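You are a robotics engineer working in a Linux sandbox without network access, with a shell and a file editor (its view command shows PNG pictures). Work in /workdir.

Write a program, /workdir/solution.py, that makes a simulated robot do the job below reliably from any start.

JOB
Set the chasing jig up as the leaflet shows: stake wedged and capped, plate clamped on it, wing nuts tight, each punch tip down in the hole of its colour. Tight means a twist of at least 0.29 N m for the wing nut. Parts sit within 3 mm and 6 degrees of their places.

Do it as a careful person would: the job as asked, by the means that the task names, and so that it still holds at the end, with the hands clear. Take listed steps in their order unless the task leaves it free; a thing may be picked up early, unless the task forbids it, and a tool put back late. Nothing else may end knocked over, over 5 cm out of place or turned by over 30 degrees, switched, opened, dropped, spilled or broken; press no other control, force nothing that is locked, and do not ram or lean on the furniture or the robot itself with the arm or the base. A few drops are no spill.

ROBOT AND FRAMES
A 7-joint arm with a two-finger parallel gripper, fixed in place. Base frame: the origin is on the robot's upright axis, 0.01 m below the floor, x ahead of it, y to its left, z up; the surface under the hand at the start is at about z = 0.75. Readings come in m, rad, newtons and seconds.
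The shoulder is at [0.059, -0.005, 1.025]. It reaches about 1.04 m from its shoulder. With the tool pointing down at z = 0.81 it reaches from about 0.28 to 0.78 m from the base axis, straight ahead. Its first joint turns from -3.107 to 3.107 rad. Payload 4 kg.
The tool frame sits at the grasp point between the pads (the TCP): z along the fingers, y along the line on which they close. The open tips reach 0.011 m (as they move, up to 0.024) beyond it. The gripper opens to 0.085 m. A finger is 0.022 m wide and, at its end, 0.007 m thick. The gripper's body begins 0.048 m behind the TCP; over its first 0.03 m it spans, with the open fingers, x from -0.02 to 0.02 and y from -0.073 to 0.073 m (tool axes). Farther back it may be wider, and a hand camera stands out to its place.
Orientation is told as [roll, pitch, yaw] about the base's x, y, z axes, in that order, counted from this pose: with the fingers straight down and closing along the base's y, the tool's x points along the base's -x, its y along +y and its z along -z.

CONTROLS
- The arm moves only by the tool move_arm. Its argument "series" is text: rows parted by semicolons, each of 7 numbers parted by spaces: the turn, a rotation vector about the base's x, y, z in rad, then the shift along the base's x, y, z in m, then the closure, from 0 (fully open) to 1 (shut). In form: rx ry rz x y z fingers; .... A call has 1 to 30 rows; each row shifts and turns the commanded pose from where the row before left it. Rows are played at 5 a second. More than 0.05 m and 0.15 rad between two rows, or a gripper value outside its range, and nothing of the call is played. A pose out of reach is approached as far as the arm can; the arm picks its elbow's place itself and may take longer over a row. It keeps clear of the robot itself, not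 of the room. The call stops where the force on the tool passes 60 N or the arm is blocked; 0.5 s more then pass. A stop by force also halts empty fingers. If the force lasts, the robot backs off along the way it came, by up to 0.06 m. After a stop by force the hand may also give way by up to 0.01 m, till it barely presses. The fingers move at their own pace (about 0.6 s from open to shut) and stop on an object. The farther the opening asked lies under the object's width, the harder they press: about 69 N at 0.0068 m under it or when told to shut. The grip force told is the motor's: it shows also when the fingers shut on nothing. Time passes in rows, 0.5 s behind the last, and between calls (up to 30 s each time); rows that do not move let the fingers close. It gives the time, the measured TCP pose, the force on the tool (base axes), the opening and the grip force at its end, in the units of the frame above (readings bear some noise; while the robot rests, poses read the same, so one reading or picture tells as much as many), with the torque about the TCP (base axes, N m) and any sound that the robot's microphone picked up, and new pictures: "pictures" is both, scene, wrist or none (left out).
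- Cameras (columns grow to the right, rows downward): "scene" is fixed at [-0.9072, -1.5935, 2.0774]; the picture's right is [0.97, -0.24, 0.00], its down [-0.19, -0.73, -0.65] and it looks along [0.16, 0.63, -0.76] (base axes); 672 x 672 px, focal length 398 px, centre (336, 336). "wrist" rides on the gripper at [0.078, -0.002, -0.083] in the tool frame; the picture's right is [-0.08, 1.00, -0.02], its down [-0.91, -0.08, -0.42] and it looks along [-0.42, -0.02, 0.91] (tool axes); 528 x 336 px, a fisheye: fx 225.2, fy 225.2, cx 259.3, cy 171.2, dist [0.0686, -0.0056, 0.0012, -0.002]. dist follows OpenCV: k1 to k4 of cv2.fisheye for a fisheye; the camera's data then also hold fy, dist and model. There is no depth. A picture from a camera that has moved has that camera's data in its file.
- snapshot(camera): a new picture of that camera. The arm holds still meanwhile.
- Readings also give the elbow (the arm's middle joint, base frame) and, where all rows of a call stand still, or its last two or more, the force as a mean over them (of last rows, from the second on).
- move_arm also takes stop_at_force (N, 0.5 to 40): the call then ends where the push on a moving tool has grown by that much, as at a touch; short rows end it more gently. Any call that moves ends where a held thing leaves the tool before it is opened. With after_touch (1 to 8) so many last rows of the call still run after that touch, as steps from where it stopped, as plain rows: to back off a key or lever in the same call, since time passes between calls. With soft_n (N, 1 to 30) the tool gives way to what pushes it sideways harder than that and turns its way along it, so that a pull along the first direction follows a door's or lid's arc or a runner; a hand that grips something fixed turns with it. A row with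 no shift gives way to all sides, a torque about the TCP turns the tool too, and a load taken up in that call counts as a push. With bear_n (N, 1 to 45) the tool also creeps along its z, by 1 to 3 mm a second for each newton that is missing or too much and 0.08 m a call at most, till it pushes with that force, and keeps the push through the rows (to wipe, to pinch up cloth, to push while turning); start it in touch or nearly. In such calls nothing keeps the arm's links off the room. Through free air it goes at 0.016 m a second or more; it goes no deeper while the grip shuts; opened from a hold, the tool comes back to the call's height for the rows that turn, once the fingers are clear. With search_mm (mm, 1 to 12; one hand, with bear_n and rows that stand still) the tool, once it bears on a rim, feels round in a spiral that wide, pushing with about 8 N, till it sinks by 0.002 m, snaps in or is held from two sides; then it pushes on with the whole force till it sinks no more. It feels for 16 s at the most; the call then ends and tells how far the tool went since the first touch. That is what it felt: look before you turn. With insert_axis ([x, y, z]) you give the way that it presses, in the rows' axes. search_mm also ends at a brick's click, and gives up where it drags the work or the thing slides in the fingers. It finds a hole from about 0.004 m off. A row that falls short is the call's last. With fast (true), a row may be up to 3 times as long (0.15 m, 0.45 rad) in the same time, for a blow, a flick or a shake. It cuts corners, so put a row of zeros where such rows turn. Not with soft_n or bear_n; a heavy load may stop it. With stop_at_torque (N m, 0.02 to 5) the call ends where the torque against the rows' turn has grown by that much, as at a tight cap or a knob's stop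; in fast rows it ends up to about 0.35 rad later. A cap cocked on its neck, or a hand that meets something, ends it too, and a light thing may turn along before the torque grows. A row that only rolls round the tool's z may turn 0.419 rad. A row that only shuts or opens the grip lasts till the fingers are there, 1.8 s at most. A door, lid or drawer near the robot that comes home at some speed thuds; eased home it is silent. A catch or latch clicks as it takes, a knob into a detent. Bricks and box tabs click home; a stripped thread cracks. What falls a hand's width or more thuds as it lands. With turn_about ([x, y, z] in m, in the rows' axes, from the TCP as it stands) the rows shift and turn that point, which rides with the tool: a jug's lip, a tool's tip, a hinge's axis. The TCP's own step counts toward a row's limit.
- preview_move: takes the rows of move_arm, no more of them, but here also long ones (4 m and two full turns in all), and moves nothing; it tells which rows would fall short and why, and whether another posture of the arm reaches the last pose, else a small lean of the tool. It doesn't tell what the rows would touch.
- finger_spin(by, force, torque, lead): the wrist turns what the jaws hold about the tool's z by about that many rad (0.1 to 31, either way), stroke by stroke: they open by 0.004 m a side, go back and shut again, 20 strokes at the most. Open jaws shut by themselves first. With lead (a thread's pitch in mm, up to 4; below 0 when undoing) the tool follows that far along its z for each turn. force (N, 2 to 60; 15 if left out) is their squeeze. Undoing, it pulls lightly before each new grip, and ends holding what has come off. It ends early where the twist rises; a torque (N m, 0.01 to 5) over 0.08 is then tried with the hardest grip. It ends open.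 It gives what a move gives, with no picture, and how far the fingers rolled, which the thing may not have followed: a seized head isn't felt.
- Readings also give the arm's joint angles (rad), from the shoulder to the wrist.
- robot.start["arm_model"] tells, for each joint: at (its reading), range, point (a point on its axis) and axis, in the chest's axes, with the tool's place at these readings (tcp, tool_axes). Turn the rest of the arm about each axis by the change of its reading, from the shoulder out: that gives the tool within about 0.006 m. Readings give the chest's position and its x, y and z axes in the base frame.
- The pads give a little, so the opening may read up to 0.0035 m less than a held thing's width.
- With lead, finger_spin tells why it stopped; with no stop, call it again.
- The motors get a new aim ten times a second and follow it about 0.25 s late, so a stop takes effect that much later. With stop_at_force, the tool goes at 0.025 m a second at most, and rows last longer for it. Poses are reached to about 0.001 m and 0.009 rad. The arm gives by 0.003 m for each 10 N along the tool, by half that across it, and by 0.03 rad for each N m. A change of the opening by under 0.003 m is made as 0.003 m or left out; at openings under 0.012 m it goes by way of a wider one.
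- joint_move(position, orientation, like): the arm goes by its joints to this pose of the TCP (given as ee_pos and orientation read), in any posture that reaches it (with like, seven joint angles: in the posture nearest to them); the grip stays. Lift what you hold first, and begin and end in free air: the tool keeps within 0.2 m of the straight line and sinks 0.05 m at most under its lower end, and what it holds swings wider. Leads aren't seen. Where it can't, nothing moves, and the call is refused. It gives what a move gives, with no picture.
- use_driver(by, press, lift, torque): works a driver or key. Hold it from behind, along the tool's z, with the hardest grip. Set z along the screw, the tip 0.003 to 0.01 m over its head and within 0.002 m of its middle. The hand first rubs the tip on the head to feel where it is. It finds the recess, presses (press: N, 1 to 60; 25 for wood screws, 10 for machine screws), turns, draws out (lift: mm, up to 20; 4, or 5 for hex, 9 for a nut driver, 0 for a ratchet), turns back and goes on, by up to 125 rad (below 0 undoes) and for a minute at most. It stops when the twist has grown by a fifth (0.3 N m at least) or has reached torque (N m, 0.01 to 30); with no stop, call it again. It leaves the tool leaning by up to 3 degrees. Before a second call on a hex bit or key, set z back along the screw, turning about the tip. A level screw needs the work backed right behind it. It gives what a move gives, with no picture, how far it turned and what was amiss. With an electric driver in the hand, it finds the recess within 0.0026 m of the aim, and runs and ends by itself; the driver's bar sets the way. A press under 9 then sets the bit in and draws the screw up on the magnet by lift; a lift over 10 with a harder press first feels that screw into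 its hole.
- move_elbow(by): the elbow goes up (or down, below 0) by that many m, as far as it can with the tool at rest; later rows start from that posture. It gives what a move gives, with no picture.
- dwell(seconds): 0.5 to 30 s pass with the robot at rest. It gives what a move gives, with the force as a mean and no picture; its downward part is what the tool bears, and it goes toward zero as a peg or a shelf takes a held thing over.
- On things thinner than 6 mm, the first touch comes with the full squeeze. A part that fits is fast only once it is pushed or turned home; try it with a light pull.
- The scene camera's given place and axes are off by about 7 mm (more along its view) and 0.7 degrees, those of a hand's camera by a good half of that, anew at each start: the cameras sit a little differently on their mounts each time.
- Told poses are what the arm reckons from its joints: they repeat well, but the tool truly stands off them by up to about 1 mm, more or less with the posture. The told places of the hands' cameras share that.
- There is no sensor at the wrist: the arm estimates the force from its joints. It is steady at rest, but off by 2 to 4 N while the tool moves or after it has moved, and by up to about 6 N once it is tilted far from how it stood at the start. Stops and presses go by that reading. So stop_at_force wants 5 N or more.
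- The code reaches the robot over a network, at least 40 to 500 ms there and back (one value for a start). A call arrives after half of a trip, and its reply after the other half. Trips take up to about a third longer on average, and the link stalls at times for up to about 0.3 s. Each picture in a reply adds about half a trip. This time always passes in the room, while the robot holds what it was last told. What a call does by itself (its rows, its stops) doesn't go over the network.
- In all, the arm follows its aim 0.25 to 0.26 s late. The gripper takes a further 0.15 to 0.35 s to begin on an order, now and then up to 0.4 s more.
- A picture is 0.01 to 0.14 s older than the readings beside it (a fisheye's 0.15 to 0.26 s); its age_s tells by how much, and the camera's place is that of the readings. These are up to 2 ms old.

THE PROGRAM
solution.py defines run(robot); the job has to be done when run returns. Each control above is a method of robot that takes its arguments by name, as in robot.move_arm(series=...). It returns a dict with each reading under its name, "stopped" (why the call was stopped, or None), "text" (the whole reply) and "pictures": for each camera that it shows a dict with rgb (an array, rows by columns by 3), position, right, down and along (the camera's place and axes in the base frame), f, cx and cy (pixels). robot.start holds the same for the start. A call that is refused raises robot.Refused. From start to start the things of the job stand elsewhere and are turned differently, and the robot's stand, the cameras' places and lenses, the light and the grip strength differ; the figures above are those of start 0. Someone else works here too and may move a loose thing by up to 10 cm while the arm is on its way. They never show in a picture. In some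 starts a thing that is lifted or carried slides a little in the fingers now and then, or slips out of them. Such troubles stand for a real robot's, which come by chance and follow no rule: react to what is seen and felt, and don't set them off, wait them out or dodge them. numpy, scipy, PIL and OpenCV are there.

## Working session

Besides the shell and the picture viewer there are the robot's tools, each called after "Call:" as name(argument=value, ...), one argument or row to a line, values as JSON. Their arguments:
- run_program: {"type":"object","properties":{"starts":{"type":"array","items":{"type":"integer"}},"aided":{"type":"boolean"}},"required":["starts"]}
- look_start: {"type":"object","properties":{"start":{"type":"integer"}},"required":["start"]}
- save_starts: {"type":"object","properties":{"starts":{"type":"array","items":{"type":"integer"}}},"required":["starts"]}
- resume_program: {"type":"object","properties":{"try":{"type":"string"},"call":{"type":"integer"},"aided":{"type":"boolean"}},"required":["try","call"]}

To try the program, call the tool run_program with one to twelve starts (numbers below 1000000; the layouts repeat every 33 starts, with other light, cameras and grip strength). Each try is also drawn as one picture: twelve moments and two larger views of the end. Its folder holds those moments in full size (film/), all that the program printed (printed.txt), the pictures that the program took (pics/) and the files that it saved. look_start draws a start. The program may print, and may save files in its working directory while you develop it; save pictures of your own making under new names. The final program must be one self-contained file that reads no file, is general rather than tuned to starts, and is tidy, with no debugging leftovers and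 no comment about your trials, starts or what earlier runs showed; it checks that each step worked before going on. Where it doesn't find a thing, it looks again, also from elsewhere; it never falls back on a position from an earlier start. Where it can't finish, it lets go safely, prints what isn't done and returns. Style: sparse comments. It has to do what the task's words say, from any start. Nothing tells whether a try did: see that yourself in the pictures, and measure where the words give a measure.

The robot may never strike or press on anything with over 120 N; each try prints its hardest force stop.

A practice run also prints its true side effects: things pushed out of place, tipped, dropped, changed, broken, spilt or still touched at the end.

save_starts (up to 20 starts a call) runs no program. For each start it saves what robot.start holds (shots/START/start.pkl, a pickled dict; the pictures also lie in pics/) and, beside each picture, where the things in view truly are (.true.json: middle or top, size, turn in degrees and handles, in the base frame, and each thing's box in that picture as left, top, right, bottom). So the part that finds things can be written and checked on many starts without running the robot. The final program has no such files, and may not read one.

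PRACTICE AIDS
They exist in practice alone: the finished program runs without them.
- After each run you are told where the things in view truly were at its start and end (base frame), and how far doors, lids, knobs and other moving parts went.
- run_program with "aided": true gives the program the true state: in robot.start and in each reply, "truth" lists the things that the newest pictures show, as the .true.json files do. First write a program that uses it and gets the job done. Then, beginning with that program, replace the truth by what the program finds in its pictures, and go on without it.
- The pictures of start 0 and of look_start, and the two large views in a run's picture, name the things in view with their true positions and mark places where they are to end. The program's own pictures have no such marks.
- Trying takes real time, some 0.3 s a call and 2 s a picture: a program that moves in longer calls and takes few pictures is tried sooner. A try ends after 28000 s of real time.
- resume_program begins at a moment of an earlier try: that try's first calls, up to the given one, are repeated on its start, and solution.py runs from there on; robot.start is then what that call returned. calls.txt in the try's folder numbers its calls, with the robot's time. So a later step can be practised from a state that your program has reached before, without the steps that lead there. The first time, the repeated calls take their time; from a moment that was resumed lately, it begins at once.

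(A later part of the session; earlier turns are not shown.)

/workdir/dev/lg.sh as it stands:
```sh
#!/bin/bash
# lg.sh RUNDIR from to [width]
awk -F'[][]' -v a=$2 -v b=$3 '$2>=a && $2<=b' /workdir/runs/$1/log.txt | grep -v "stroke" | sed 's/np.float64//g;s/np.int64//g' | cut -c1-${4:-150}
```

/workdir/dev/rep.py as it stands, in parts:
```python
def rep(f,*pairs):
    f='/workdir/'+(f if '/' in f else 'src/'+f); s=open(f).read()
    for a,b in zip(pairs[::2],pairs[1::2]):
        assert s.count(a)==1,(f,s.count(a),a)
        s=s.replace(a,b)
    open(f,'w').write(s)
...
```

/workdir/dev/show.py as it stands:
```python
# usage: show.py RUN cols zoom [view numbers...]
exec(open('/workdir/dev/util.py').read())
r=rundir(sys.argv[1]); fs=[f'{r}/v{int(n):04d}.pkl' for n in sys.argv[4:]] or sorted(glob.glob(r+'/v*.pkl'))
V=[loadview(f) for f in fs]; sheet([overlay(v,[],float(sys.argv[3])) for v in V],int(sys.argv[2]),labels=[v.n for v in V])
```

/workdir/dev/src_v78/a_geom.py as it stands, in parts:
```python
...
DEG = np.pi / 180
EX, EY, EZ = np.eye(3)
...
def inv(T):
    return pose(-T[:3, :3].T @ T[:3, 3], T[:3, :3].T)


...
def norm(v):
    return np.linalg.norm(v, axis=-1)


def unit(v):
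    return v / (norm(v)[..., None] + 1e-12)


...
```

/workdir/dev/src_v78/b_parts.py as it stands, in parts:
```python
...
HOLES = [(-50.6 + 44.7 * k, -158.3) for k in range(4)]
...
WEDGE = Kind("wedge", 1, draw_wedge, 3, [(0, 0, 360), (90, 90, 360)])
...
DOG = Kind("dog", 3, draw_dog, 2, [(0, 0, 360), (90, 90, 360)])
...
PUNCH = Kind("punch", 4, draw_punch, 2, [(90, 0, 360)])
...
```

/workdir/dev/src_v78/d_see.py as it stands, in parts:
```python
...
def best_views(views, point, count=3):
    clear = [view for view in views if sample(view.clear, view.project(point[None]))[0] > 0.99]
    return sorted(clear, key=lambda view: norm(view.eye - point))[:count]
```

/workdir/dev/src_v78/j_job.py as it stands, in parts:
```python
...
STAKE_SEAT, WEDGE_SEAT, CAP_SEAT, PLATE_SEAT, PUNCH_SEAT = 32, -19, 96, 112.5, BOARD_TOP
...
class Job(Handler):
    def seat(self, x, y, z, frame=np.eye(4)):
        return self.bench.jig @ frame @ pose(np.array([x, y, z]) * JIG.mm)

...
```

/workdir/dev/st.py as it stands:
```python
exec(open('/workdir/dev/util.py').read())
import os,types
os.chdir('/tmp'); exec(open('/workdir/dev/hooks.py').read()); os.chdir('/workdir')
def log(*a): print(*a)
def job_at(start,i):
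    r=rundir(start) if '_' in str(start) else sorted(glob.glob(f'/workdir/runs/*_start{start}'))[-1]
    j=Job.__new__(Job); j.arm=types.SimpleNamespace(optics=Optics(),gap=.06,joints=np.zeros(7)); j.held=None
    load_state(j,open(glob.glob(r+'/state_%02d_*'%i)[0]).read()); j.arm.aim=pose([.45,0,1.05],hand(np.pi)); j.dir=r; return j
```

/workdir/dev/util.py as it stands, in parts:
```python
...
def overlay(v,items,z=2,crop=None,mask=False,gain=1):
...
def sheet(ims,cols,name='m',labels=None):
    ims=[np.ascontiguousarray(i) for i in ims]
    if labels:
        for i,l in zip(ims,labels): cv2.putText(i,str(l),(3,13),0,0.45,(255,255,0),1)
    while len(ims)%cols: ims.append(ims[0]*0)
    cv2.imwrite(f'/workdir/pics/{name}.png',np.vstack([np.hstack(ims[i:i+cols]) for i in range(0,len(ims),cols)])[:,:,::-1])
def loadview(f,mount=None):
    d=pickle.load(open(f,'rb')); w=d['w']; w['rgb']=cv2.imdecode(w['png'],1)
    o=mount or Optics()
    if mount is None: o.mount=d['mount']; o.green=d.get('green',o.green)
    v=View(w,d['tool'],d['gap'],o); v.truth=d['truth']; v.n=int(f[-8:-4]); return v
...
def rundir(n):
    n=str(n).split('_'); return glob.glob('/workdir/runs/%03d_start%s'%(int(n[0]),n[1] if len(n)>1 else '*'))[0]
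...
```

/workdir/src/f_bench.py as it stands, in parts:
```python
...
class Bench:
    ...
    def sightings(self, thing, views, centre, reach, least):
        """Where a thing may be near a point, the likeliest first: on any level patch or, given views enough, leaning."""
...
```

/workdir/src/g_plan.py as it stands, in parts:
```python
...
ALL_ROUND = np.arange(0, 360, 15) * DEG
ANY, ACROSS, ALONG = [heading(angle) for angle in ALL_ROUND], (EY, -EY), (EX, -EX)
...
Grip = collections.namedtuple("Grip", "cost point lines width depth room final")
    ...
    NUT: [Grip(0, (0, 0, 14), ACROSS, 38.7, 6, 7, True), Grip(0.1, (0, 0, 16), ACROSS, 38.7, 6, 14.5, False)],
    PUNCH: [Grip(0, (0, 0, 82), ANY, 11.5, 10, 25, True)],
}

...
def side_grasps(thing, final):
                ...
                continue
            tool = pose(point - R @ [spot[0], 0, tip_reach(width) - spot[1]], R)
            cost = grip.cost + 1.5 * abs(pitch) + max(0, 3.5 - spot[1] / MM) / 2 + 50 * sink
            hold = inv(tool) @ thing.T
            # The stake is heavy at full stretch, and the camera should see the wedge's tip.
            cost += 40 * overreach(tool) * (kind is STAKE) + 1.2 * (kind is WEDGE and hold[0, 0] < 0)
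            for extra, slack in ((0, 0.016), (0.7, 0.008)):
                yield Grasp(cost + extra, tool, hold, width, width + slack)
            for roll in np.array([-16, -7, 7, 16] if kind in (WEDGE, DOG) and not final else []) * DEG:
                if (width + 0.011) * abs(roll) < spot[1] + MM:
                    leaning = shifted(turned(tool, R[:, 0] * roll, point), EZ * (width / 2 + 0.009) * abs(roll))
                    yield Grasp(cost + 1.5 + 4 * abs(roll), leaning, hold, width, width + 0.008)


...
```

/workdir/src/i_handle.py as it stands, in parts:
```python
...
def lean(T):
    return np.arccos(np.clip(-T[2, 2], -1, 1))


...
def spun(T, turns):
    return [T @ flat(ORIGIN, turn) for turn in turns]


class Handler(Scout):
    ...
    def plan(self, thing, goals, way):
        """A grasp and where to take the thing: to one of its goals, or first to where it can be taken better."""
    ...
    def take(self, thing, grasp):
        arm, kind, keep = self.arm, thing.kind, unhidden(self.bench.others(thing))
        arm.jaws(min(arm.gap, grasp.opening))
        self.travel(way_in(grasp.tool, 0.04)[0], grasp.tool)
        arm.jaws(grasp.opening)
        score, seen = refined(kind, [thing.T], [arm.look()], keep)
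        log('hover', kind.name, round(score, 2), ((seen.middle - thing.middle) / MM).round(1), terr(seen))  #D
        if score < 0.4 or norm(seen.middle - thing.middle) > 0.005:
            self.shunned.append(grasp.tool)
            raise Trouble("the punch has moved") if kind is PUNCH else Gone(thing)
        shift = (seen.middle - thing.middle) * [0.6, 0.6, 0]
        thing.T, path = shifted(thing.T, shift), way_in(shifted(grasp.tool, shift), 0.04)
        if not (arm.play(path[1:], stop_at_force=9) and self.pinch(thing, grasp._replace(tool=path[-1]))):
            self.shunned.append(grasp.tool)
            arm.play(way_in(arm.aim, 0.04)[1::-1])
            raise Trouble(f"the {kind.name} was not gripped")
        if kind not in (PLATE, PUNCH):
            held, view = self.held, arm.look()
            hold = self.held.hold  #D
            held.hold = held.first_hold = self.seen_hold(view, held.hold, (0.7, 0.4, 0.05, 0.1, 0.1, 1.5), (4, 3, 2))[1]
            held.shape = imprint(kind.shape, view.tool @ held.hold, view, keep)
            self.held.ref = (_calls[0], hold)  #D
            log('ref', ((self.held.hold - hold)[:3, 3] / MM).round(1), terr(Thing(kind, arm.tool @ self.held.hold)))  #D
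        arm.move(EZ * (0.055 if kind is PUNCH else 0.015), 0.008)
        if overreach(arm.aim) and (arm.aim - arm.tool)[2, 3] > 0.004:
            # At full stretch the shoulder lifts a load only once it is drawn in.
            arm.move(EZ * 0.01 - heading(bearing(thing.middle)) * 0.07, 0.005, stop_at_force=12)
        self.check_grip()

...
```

```bash
cd /workdir && for k in stake wedge cap plate dog "wing nut" punch; do echo -n "$k: "; grep -h "\] hover $k" runs/0[67]*/log.txt runs/059*/log.txt | sed "s/.*hover $k //" | awk '{print $1}' | sort -n | awk '$1>0.3{a[++n]=$1} END{printf "n=%d low:",n; for(i=1;i<=14;i++) printf " %s",a[i]; print " med",a[int(n/2)]}'; done; for k in stake wedge cap dog "wing nut" punch; do echo -n "reseat $k: "; grep -h "\] reseat $k" runs/0[67]*/log.txt runs/059*/log.txt | sed "s/.*reseat $k //" | awk '{print $2}' | sort -n | awk '{a[++n]=$1} END{printf "n=%d low:",n; for(i=1;i<=10;i++) printf " %s",a[i]; print " med",a[int(n/2)]}'; done;  for k in stake wedge cap plate dog punch; do echo -n "confirm $k: "; grep -h "\] confirm $k" runs/0[67]*/log.txt runs/059*/log.txt | sed "s/.*confirm $k //" | awk '{print $1}' | sort -n | awk '{a[++n]=$1} END{printf "n=%d low:",n; for(i=1;i<=10;i++) printf " %s",a[i]; print " med",a[int(n/2)]}'; done
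```

```text
stake: n=125 low: 0.57 0.58 0.59 0.59 0.61 0.61 0.67 0.74 0.74 0.75 0.81 0.81 0.81 0.84 med 1.02
wedge: n=119 low: 0.41 0.46 0.67 0.78 0.93 0.97 1.11 1.12 1.12 1.12 1.14 1.14 1.15 1.15 med 1.23
cap: n=80 low: 0.75 1.02 1.05 1.06 1.08 1.09 1.11 1.12 1.14 1.18 1.19 1.2 1.21 1.22 med 1.32
plate: n=78 low: 0.82 0.94 0.98 1.03 1.06 1.06 1.06 1.06 1.07 1.07 1.08 1.09 1.1 1.11 med 1.2
dog: n=249 low: 0.69 0.78 0.79 0.82 0.83 0.85 0.89 0.89 0.9 0.94 0.94 0.96 0.97 0.97 med 1.16
wing nut: n=509 low: 0.35 0.37 0.59 0.61 0.62 0.63 0.68 0.7 0.7 0.7 0.71 0.71 0.72 0.72 med 1.04
punch: n=321 low: 0.32 0.34 0.34 0.36 0.38 0.44 0.47 0.49 0.49 0.5 0.5 0.51 0.53 0.53 med 0.91
reseat stake: n=97 low: 0.89 0.98 1.13 1.2 1.22 1.23 1.26 1.27 1.28 1.32 med 1.54
reseat wedge: n=110 low: 0.7 1.08 1.11 1.19 1.38 1.4 1.4 1.5 1.5 1.56 med 1.77
reseat cap: n=79 low: 1.48 1.48 1.5 1.51 1.51 1.54 1.55 1.58 1.58 1.59 med 1.75
reseat dog: n=218 low: 1.33 1.34 1.36 1.36 1.37 1.39 1.39 1.42 1.43 1.43 med 1.59
reseat wing nut: n=454 low: 0.53 0.67 0.8 0.9 0.93 0.94 0.95 0.97 0.98 0.99 med 1.5
reseat punch: n=270 low: 0.87 0.89 0.93 0.96 0.97 0.99 1.0 1.01 1.02 1.04 med 1.35
confirm stake: n=71 low: 0.54 0.55 0.56 0.58 0.6 0.62 0.62 0.64 0.65 0.65 med 0.75
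confirm wedge: n=75 low: 0.27 0.3 0.4 0.44 0.44 0.44 0.46 0.48 0.48 0.51 med 0.8
confirm cap: n=67 low: 0.73 0.74 0.75 0.75 0.76 0.77 0.77 0.78 0.78 0.78 med 0.83
confirm plate: n=52 low: 0.85 0.85 0.85 0.87 0.87 0.88 0.88 0.88 0.89 0.9 med 0.93
confirm dog: n=205 low: -0.13 0.57 0.58 0.6 0.62 0.63 0.64 0.65 0.65 0.66 med 0.77
confirm punch: n=275 low: 0.16 0.22 0.23 0.24 0.29 0.31 0.39 0.41 0.42 0.43 med 0.89
```

```bash
cd /workdir && grep -A1 -E "\] hover wedge 0\.[4-9]" runs/0[67]*/log.txt runs/059*/log.txt | cut -c1-150; grep -E "\] hover (stake 0\.[56]|punch 0\.[345])" runs/0[67]*/log.txt runs/059*/log.txt | cut -c6-130;  python3 dev/show.py 79_3082 3 1 186 191 202
```

```text
runs/078_start3072/log.txt:[171] hover wedge 0.93 [-1.2 -0.  -0. ] | err [-2.2 -0.2  5.5] yaw 0.1 tilt 175 
runs/078_start3072/log.txt-[173] gripped wedge 0.0 95.0 lean 0
--
runs/078_start3073/log.txt:[289] hover wedge 0.41 [1.3 0.8 0. ] | err [ -29.7 -163.4   10.2] yaw -24.7 tilt 96 
runs/078_start3073/log.txt-[292] gripped wedge -12.7 55.6 lean 60
--
runs/078_start3074/log.txt:[221] hover wedge 0.46 [ 0.3  2.7 -0. ] 
runs/078_start3074/log.txt-[223] gripped wedge -11.5 37.1 lean 41
--
runs/078_start3074/log.txt:[269] hover wedge 0.97 [-0.1 -0.  -0. ] | err [-0.1  0.3  4.6] yaw -0.5 tilt 176 
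runs/078_start3074/log.txt-[272] gripped wedge 0.3 48.8 lean 0
--
runs/079_start3082/log.txt:[191] hover wedge 0.67 [ 0.1  2.6 -0. ] | err [-67.8 -19.   -0.1] yaw 0.4 tilt 0 
runs/079_start3082/log.txt-[193] gripped wedge 0.0 79.9 lean 0
--
runs/059_start3008/log.txt:[83] hover wedge 0.78 [-0.2 -3.4 -0. ] 
runs/059_start3008/log.txt-[85] gripped wedge 0.3 81.7 lean 0
061_start3011/log.txt:[133] hover stake 0.67 [-1.1  0.5  0. ] 
061_start3011/log.txt:[150] hover stake 0.61 [0.7 0.5 0. ] 
061_start3011/log.txt:[188] hover stake 0.61 [ 0.7  1.3 -0. ] 
061_start3011/log.txt:[240] hover stake 0.58 [0.6 1.6 0. ] 
062_start3011/log.txt:[15] hover stake 0.59 [ 2.5 -0.2  0. ] 
062_start3011/log.txt:[43] hover stake 0.57 [-0.6 -0.7 -0. ] 
064_start3036/log.txt:[729] hover punch 0.59 [ 0.5  0.6 -0. ] 
078_start3069/log.txt:[973] hover punch 0.34 [0.3 0.  0. ] | err [0.2 0.4 0.1] yaw -0.4 tilt 90 gre
078_start3069/log.txt:[981] hover punch 0.38 [-0.4  0.9 -0. ] | err [-0.5  1.1  0.1] yaw -0.2 tilt 90 gre
078_start3069/log.txt:[1006] hover punch 0.34 [0.5 0.1 0. ] | err [0.2 0.5 0.1] yaw -0.2 tilt 90 gre
078_start3070/log.txt:[730] hover punch 0.51 [ 1.3 -1.   0. ] | err [1.7 1.1 0.9] yaw 0.2 tilt 9 yel
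078_start3070/log.txt:[944] hover punch 0.53 [ 0.6 -2.3  0. ] | err [ 0.2 -3.9  0.9] yaw 43.4 tilt 10 blu
078_start3073/log.txt:[1163] hover punch 0.57 [-0.2  0.5 -0. ] | err [-2.9 -0.2 -0.4] yaw 1.2 tilt 9 blu
079_start3077/log.txt:[703] hover punch 0.56 [-0.   0.4  0. ] | err [-0.6 -0.1 -0.5] yaw 29.3 tilt 0 red
079_start3077/log.txt:[936] hover punch 0.53 [-0.   0.2  0. ] | err [-0.2 -0.   0.3] yaw 0.8 tilt 90 gre
079_start3078/log.txt:[907] hover punch 0.58 [ 0.3 -0.1  0. ] | err [-0.  -0.4  0.5] yaw 33.8 tilt 0 gre
079_start3078/log.txt:[932] hover punch 0.47 [0.3 0.6 0. ] | err [-0.1 -0.4  0.5] yaw -39.8 tilt 0 blu
079_start3080/log.txt:[1047] hover punch 0.5 [1.3 1.6 0. ] | err [ 0.   0.8 -0. ] yaw -11.5 tilt 0 red
079_start3080/log.txt:[1199] hover punch 0.49 [-0.3  0.7  0. ] | err [-0.3  0.5 -0.1] yaw -16.5 tilt 0 blu
079_start3080/log.txt:[1243] hover punch 0.32 [-0.6  0.2  0. ] | err [ 2.2  1.6 -0.1] yaw -15.7 tilt 5 blu
079_start3080/log.txt:[1270] hover punch 0.36 [-0.1 -0.3 -0. ] | err [ 2.4  0.7 -0. ] yaw -14.0 tilt 5 blu
079_start3080/log.txt:[1277] hover punch 0.44 [0.5 0.6 0. ] | err [ 3.6  1.8 -0. ] yaw -13.5 tilt 5 blu
079_start3081/log.txt:[81] hover stake 0.59 [-0.4 -1.  -0. ] | err [-0.4 -0.5 -0.6] yaw 5.4 tilt 180 
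079_start3082/log.txt:[1090] hover punch 0.5 [ 0.1 -0.1  0. ] | err [-0.6 -0.9 -0.2] yaw -23.0 tilt 0 blu
059_start3000/log.txt:[691] hover punch 0.49 [1.4 0.1 0. ] 
```

View /workdir/pics/m.png

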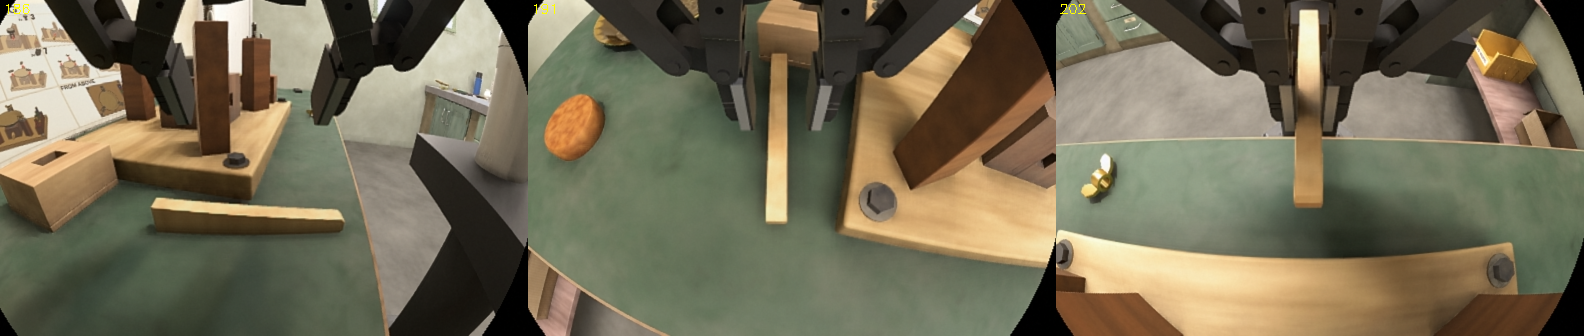

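```bash
cd /workdir && dev/lg.sh 079_start3078 812 860 130 | grep -v -E "stock|propped|REFUSED" | head -14; dev/lg.sh 079_start3078 940 1000 130 | grep -v -E "stock|propped|REFUSED" | head -14;  dev/lg.sh 079_start3081 962 1100 130 | grep -v -E "stock|propped|REFUSED" | head -20; cat > /tmp/b.py <<'E'
exec(open('/workdir/dev/st.py').read())
ims=[]
for run,a,z,c in (('79_3078',814,901,[0.427,-0.227,0.738]),('79_3078',943,1085,[0.55,-0.185,0.738]),('79_3081',965,1181,[0.425,0.03,0.74]),('79_3082',591,947,[0.461,-0.129,0.773])):
    c=np.array(c); V=[loadview(f) for f in sorted(glob.glob(rundir(run)+'/v*.pkl')) if a<=int(f[-8:-4])<=z]
    V=[v for v in V if unit(v.eye-c)[2]>.9]; V=best_views(V,c,1); print([v.n for v in V]); ims+=[overlay(v,[],1.5,(c,130)) for v in V]
sheet(ims,4)
E
python3 /tmp/b.py
```

```text
[813] INJECT punch 0.67
[813] TROUBLE injected
[814] DROPPED punch at [ 0.4915 -0.1977  0.2054] from [ 0.5652 -0.275 ]
[814] TROUBLE the punch is not where it was
[821] sighted punch 0.16 0.86 rest 90/0 0 | err [0.7 0.4 0.7] yaw -0.7 tilt 90 yel
[825] sighted punch 0.04 0.93 rest 90/0 0 | err [ 0.3 -0.5  0.7] yaw -2.3 tilt 90 yel
[829] sighted punch 0.04 0.9 rest 90/0 0 | err [ 0.3 -0.8  0.6] yaw -2.5 tilt 90 yel
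[831] sighted punch 0.04 0.94 rest 90/0 0 | err [ 0.3 -0.6  0.7] yaw -2.2 tilt 90 yel
[835] sighted punch 0.04 0.89 rest 90/0 0 | err [ 0.4 -0.7  0.7] yaw -2.6 tilt 90 yel
[835] plan punch inf
[835] TROUBLE the punch can't be taken where it lies
[857] sighted punch 0.04 0.95 rest 90/0 0 | err [ 0.4 -0.5  0.7] yaw -2.4 tilt 90 yel
[942] INJECT punch 0.93
[942] TROUBLE injected
[943] DROPPED punch at [ 0.5386 -0.1213  0.1648] from [ 0.5498 -0.2317]
[943] TROUBLE the punch is not where it was
[947] sighted punch 0.16 0.94 rest 90/0 77 | err [ 0.5 -1.7  1. ] yaw 0.2 tilt 90 blu
[951] sighted punch 0.04 0.97 rest 90/0 77 | err [ 0.7 -1.3  1.1] yaw 0.3 tilt 90 blu
[959] sighted punch 0.04 0.95 rest 90/0 77 | err [ 0.3 -1.4  1.1] yaw -0.1 tilt 90 blu
[961] sighted punch 0.04 1.0 rest 90/0 77 | err [ 0.7 -1.8  1. ] yaw 0.3 tilt 90 blu
[969] sighted punch 0.04 0.94 rest 90/0 77 | err [ 0.7 -1.7  1. ] yaw -0.0 tilt 90 blu
[969] plan punch inf
[975] dragged punch -0.6 [ 52. -30.   0.] lean 0 [ 0.4 -2.3  3.1]
[979] sighted punch 0.16 0.92 rest 90/0 0 | err [ 1.3 -1.   0.7] yaw 0.1 tilt 90 blu
[982] sighted punch 0.04 0.98 rest 90/0 0 | err [ 1.2 -0.7  0.7] yaw 0.1 tilt 90 blu
[990] sighted punch 0.04 0.98 rest 90/0 0 | err [ 0.8 -0.7  0.7] yaw -0.0 tilt 90 blu
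[964] INJECT punch 0.58
[964] TROUBLE injected
[965] DROPPED punch at [0.4801 0.03   0.16  ] from [ 0.5483 -0.0046]
[965] TROUBLE the punch is not where it was
[968] sighted punch 0.16 0.96 rest 90/0 0 | err [0.4 0.4 0.1] yaw -0.7 tilt 90 yel
[970] sighted punch 0.04 0.95 rest 90/0 0 | err [-0.1 -0.2  0.1] yaw 1.4 tilt 90 yel
[978] sighted punch 0.04 0.94 rest 90/0 0 | err [0.1 0.1 0.1] yaw 0.8 tilt 90 yel
[982] sighted punch 0.04 1.01 rest 90/0 0 | err [0.2 0.4 0.1] yaw 0.5 tilt 90 yel
[990] sighted punch 0.04 0.95 rest 90/0 0 | err [0.3 0.4 0.1] yaw -0.2 tilt 90 yel
[990] plan punch inf
[996] dragged punch 0.2 [-58. -16.   0.] lean 12 [-0.2  0.4 10.7]
[1000] sighted punch 0.16 0.86 rest 90/0 0 | err [-0.8 -2.4  0.1] yaw -1.7 tilt 90 yel
[1003] sighted punch 0.04 0.9 rest 90/0 0 | err [-1.3  2.3  0.1] yaw -2.9 tilt 90 yel
[1011] sighted punch 0.04 0.88 rest 90/0 0 | err [-1.1  1.5  0.1] yaw -1.5 tilt 90 yel
[1015] sighted punch 0.04 0.87 rest 90/0 0 | err [-1.2  2.3  0.1] yaw -3.0 tilt 90 yel
[1023] sighted punch 0.04 0.95 rest 90/0 0 | err [-0.5  0.8  0.1] yaw 0.3 tilt 90 yel
[1023] plan punch inf
[1031] dragged punch 1.5 [60.  0.  0.] lean 29 [-4.1 -0.5  9.4]
[1036] sighted punch 0.16 0.77 rest 90/0 0 | err [-0.1 -2.6  0.1] yaw -0.3 tilt 90 yel
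[1038] sighted punch 0.04 0.92 rest 90/0 0 | err [-0.3 -1.3  0.1] yaw -0.6 tilt 90 yel
[831]
[1041]
[1050]
[925]
```

View /workdir/pics/m.png

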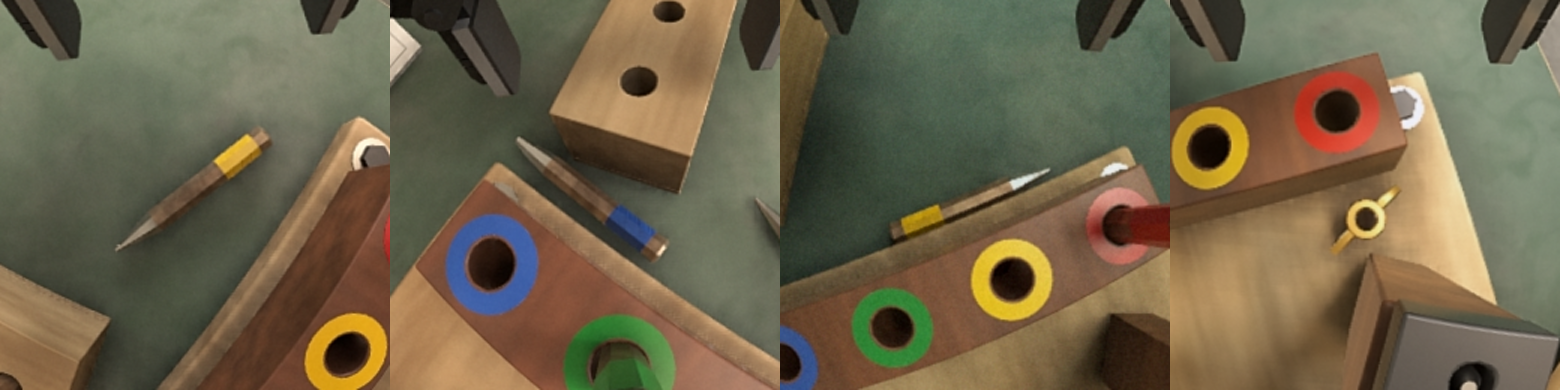

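```bash
cd /workdir && dev/lg.sh 079_start3082 590 947 130 | grep -v -E "stock|propped|REFUSED" | head -30; cat > /tmp/e.py <<'E'
exec(open('/workdir/dev/rep.py').read())
rep('g_plan.py','''    PUNCH: [Grip(0, (0, 0, 82), ANY, 11.5, 10, 25, True)],
''','''    PUNCH: [Grip(cost, (0, 0, z), ANY, 11.5, 10, 25, z > 80) for cost, z in ((0, 82), (0, 55), (0.3, 30))],
''','if kind in (WEDGE, DOG) and not final else []','if kind in (WEDGE, DOG, PUNCH) and not final else []','[-16, -7, 7, 16]','[-16, -12, -7, 7, 12, 16]')
rep('i_handle.py','''        if score < 0.4 or norm(seen.middle''','''        # Most edges of a wedge still fit when it has been moved lengthwise.
        if score < (0.9 - 2 * self.leniency if kind is WEDGE else 0.4) or norm(seen.middle''')
E
python3 /tmp/e.py; cat > /tmp/b.py <<'E'
exec(open('/workdir/dev/st.py').read())
for run,i,ns in (('79_3078',18,(831,833,835)),('79_3078',20,(982,)),('79_3081',18,(982,))):
    j=job_at(run,i); b=j.bench; V=[loadview(j.dir+'/v%04d.pkl'%n) for n in ns[:1]]; j.shunned=[]
    th=[t for t in b.loose if t.hole==i-17][0]; c=np.array([t['centre'] for t in V[0].truth if 'banded' in t['name'] and t['name'][0]=='rygb'[i-17]][0])
    th.T=b.sightings(th,V,c,0.04,0.6)[0].T
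    t0=time.time(); m=j.plan(th,spun(j.seat(*HOLES[i-17], PUNCH_SEAT), ALL_ROUND),-EZ); print(time.time()-t0,m and (lean(m[0].tool)/DEG,inv(m[0].hold)[:3,3]))
E
python3 /tmp/b.py
```

```text
[590] INJECT wing nut 0.88
[590] TROUBLE injected
[591] DROPPED wing nut at [ 0.5013 -0.0059  0.218 ] from [ 0.4528 -0.3295]
[591] TROUBLE the wing nut is not where it was
[594] sighted wing nut 0.16 0.73 rest 90/-16 79 | err [ -25.  -113.3  -48.4] yaw -44.2 tilt 81 
[608] sighted wing nut 0.16 0.65 rest 90/0 79 | err [ -28.9 -114.2  -48.4] yaw 38.1 tilt 81 
[622] sighted wing nut 0.16 0.61 rest 0/0 25 | err [-47.  188.7 -99.4] yaw -22.6 tilt 81 
[626] sighted wing nut 0.16 0.61 rest 0/0 25 | err [-47.  188.7 -99.4] yaw -22.6 tilt 81 
[653] TROUBLE the wing nut is not where it was
[656] sighted wing nut 0.16 0.58 rest 0/0 79 | err [ 117.9 -138.   -45.7] yaw -4.7 tilt 81 
[658] sighted wing nut 0.04 0.64 rest 180/0 25 | err [ 140.5 -142.7  -99.4] yaw -22.8 tilt 81 
[666] sighted wing nut 0.16 0.58 rest 0/0 79 | err [  -8.1 -197.   -84.7] yaw 18.3 tilt 0 
[721] TROUBLE the wing nut is not where it was
[724] sighted wing nut 0.16 0.61 rest 121/0 144 | err [-97.8  54.7 -23.3] yaw -9.3 tilt 0 
[728] sighted wing nut 0.04 0.77 rest 90/17 144 | err [ 2.1 -0.1 16.5] yaw -2.3 tilt 81 
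[738] sighted wing nut 0.16 0.61 rest 121/0 144 | err [-97.8  54.7 -23.3] yaw -9.3 tilt 0 
[742] sighted wing nut 0.16 0.54 rest 121/0 125 | err [24.6 20.9 -2.9] yaw 30.8 tilt 81 
[746] sighted wing nut 0.16 0.54 rest 121/0 125 | err [-101.4  -38.1  -41.9] yaw -36.2 tilt 0 
[766] TROUBLE the wing nut is not where it was
[768] sighted wing nut 0.16 0.59 rest 121/0 144 | err [-60.9  79.6  15.7] yaw 34.5 tilt 81 
[771] sighted wing nut 0.04 0.57 rest 121/0 25 | err [ -73.1   74.5 -102.9] yaw 17.8 tilt 81 
[778] sighted wing nut 0.04 0.65 rest 180/0 0 | err [-181.3   65.4 -124.8] yaw -22.7 tilt 81 
[784] sighted wing nut 0.04 0.92 rest 90/17 125 | err [-0.3 -0.5 -2.1] yaw -0.9 tilt 81 
[791] sighted wing nut 0.04 0.69 rest 79/22 127 | err [-0.6 -0.7  1.3] yaw -3.1 tilt 81 
[794] sighted wing nut 0.04 0.86 rest 90/17 125 | err [ 0.1  0.1 -2.1] yaw 3.2 tilt 81 
[798] sighted wing nut 0.04 0.76 rest 85/16 127 | err [-0.5 -1.   0.3] yaw -1.9 tilt 81 
[800] sighted wing nut 0.04 0.87 rest 90/-17 125 | err [ 0.3 -0.2 -2.1] yaw 2.3 tilt 81 
[804] sighted wing nut 0.04 0.71 rest 83/21 128 | err [-0.4 -0.3  1.8] yaw -2.6 tilt 81 
[804]   alike [('rest 90/16', (0.54)), ('rest 90/2', (0.47)), ('rest 90/-17', (0.34))]
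[804]   slant rest 83/21 | err [-0.4 -0.3  1.8] yaw -2.6 tilt 81 
sighted punch 0.04 0.94 rest 90/0 0 
plan punch inf
  detour laid 2.42
0.34226131439208984 (np.float64(0.0), array([-0.0205,  0.    ,  0.0323]))
sighted punch 0.04 0.98 rest 90/0 0 
plan punch inf
0.2229912281036377 None
sighted punch 0.04 0.92 rest 90/0 0 
plan punch inf
0.21061944961547852 None
```

```bash
cd /workdir && cat dev/final.sh dev/exp.sh dev/sum.sh && wc -l src/*.py && ls
```

```text
#!/bin/bash
# builds the clean solution.py
cd /workdir; cat src/[a-y]_*.py | grep -v '#D$' > solution.py; python3 -m py_compile solution.py; wc -l solution.py
#!/bin/bash
# builds solution.py = library + dev hooks + experiment file(s)
cd /workdir; cat src/[a-y]_*.py dev/hooks.py "$@" > solution.py; python3 -m py_compile solution.py
#!/bin/bash
# sum.sh RUNNUMBER : troubles and last step of each start
for d in /workdir/runs/$(printf %03d $1)_start*; do echo "## $(basename $d): $(grep "] =====" $d/log.txt | tail -1 | cut -c1-70)"; grep -E "TROUBLE|DROPPED|SLID|searched|Error|again${2:+|$2}" $d/log.txt | cut -c1-150 | head -${3:-14}; done
   196 src/a_geom.py
   154 src/b_parts.py
   216 src/c_pictures.py
   119 src/d_see.py
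   211 src/e_arm.py
   199 src/f_bench.py
   197 src/g_plan.py
   216 src/h_look.py
   282 src/i_handle.py
   270 src/j_job.py
  2060 total
__pycache__
dev
pics
runs
shots
solution.py
src
start0
tab.py
```

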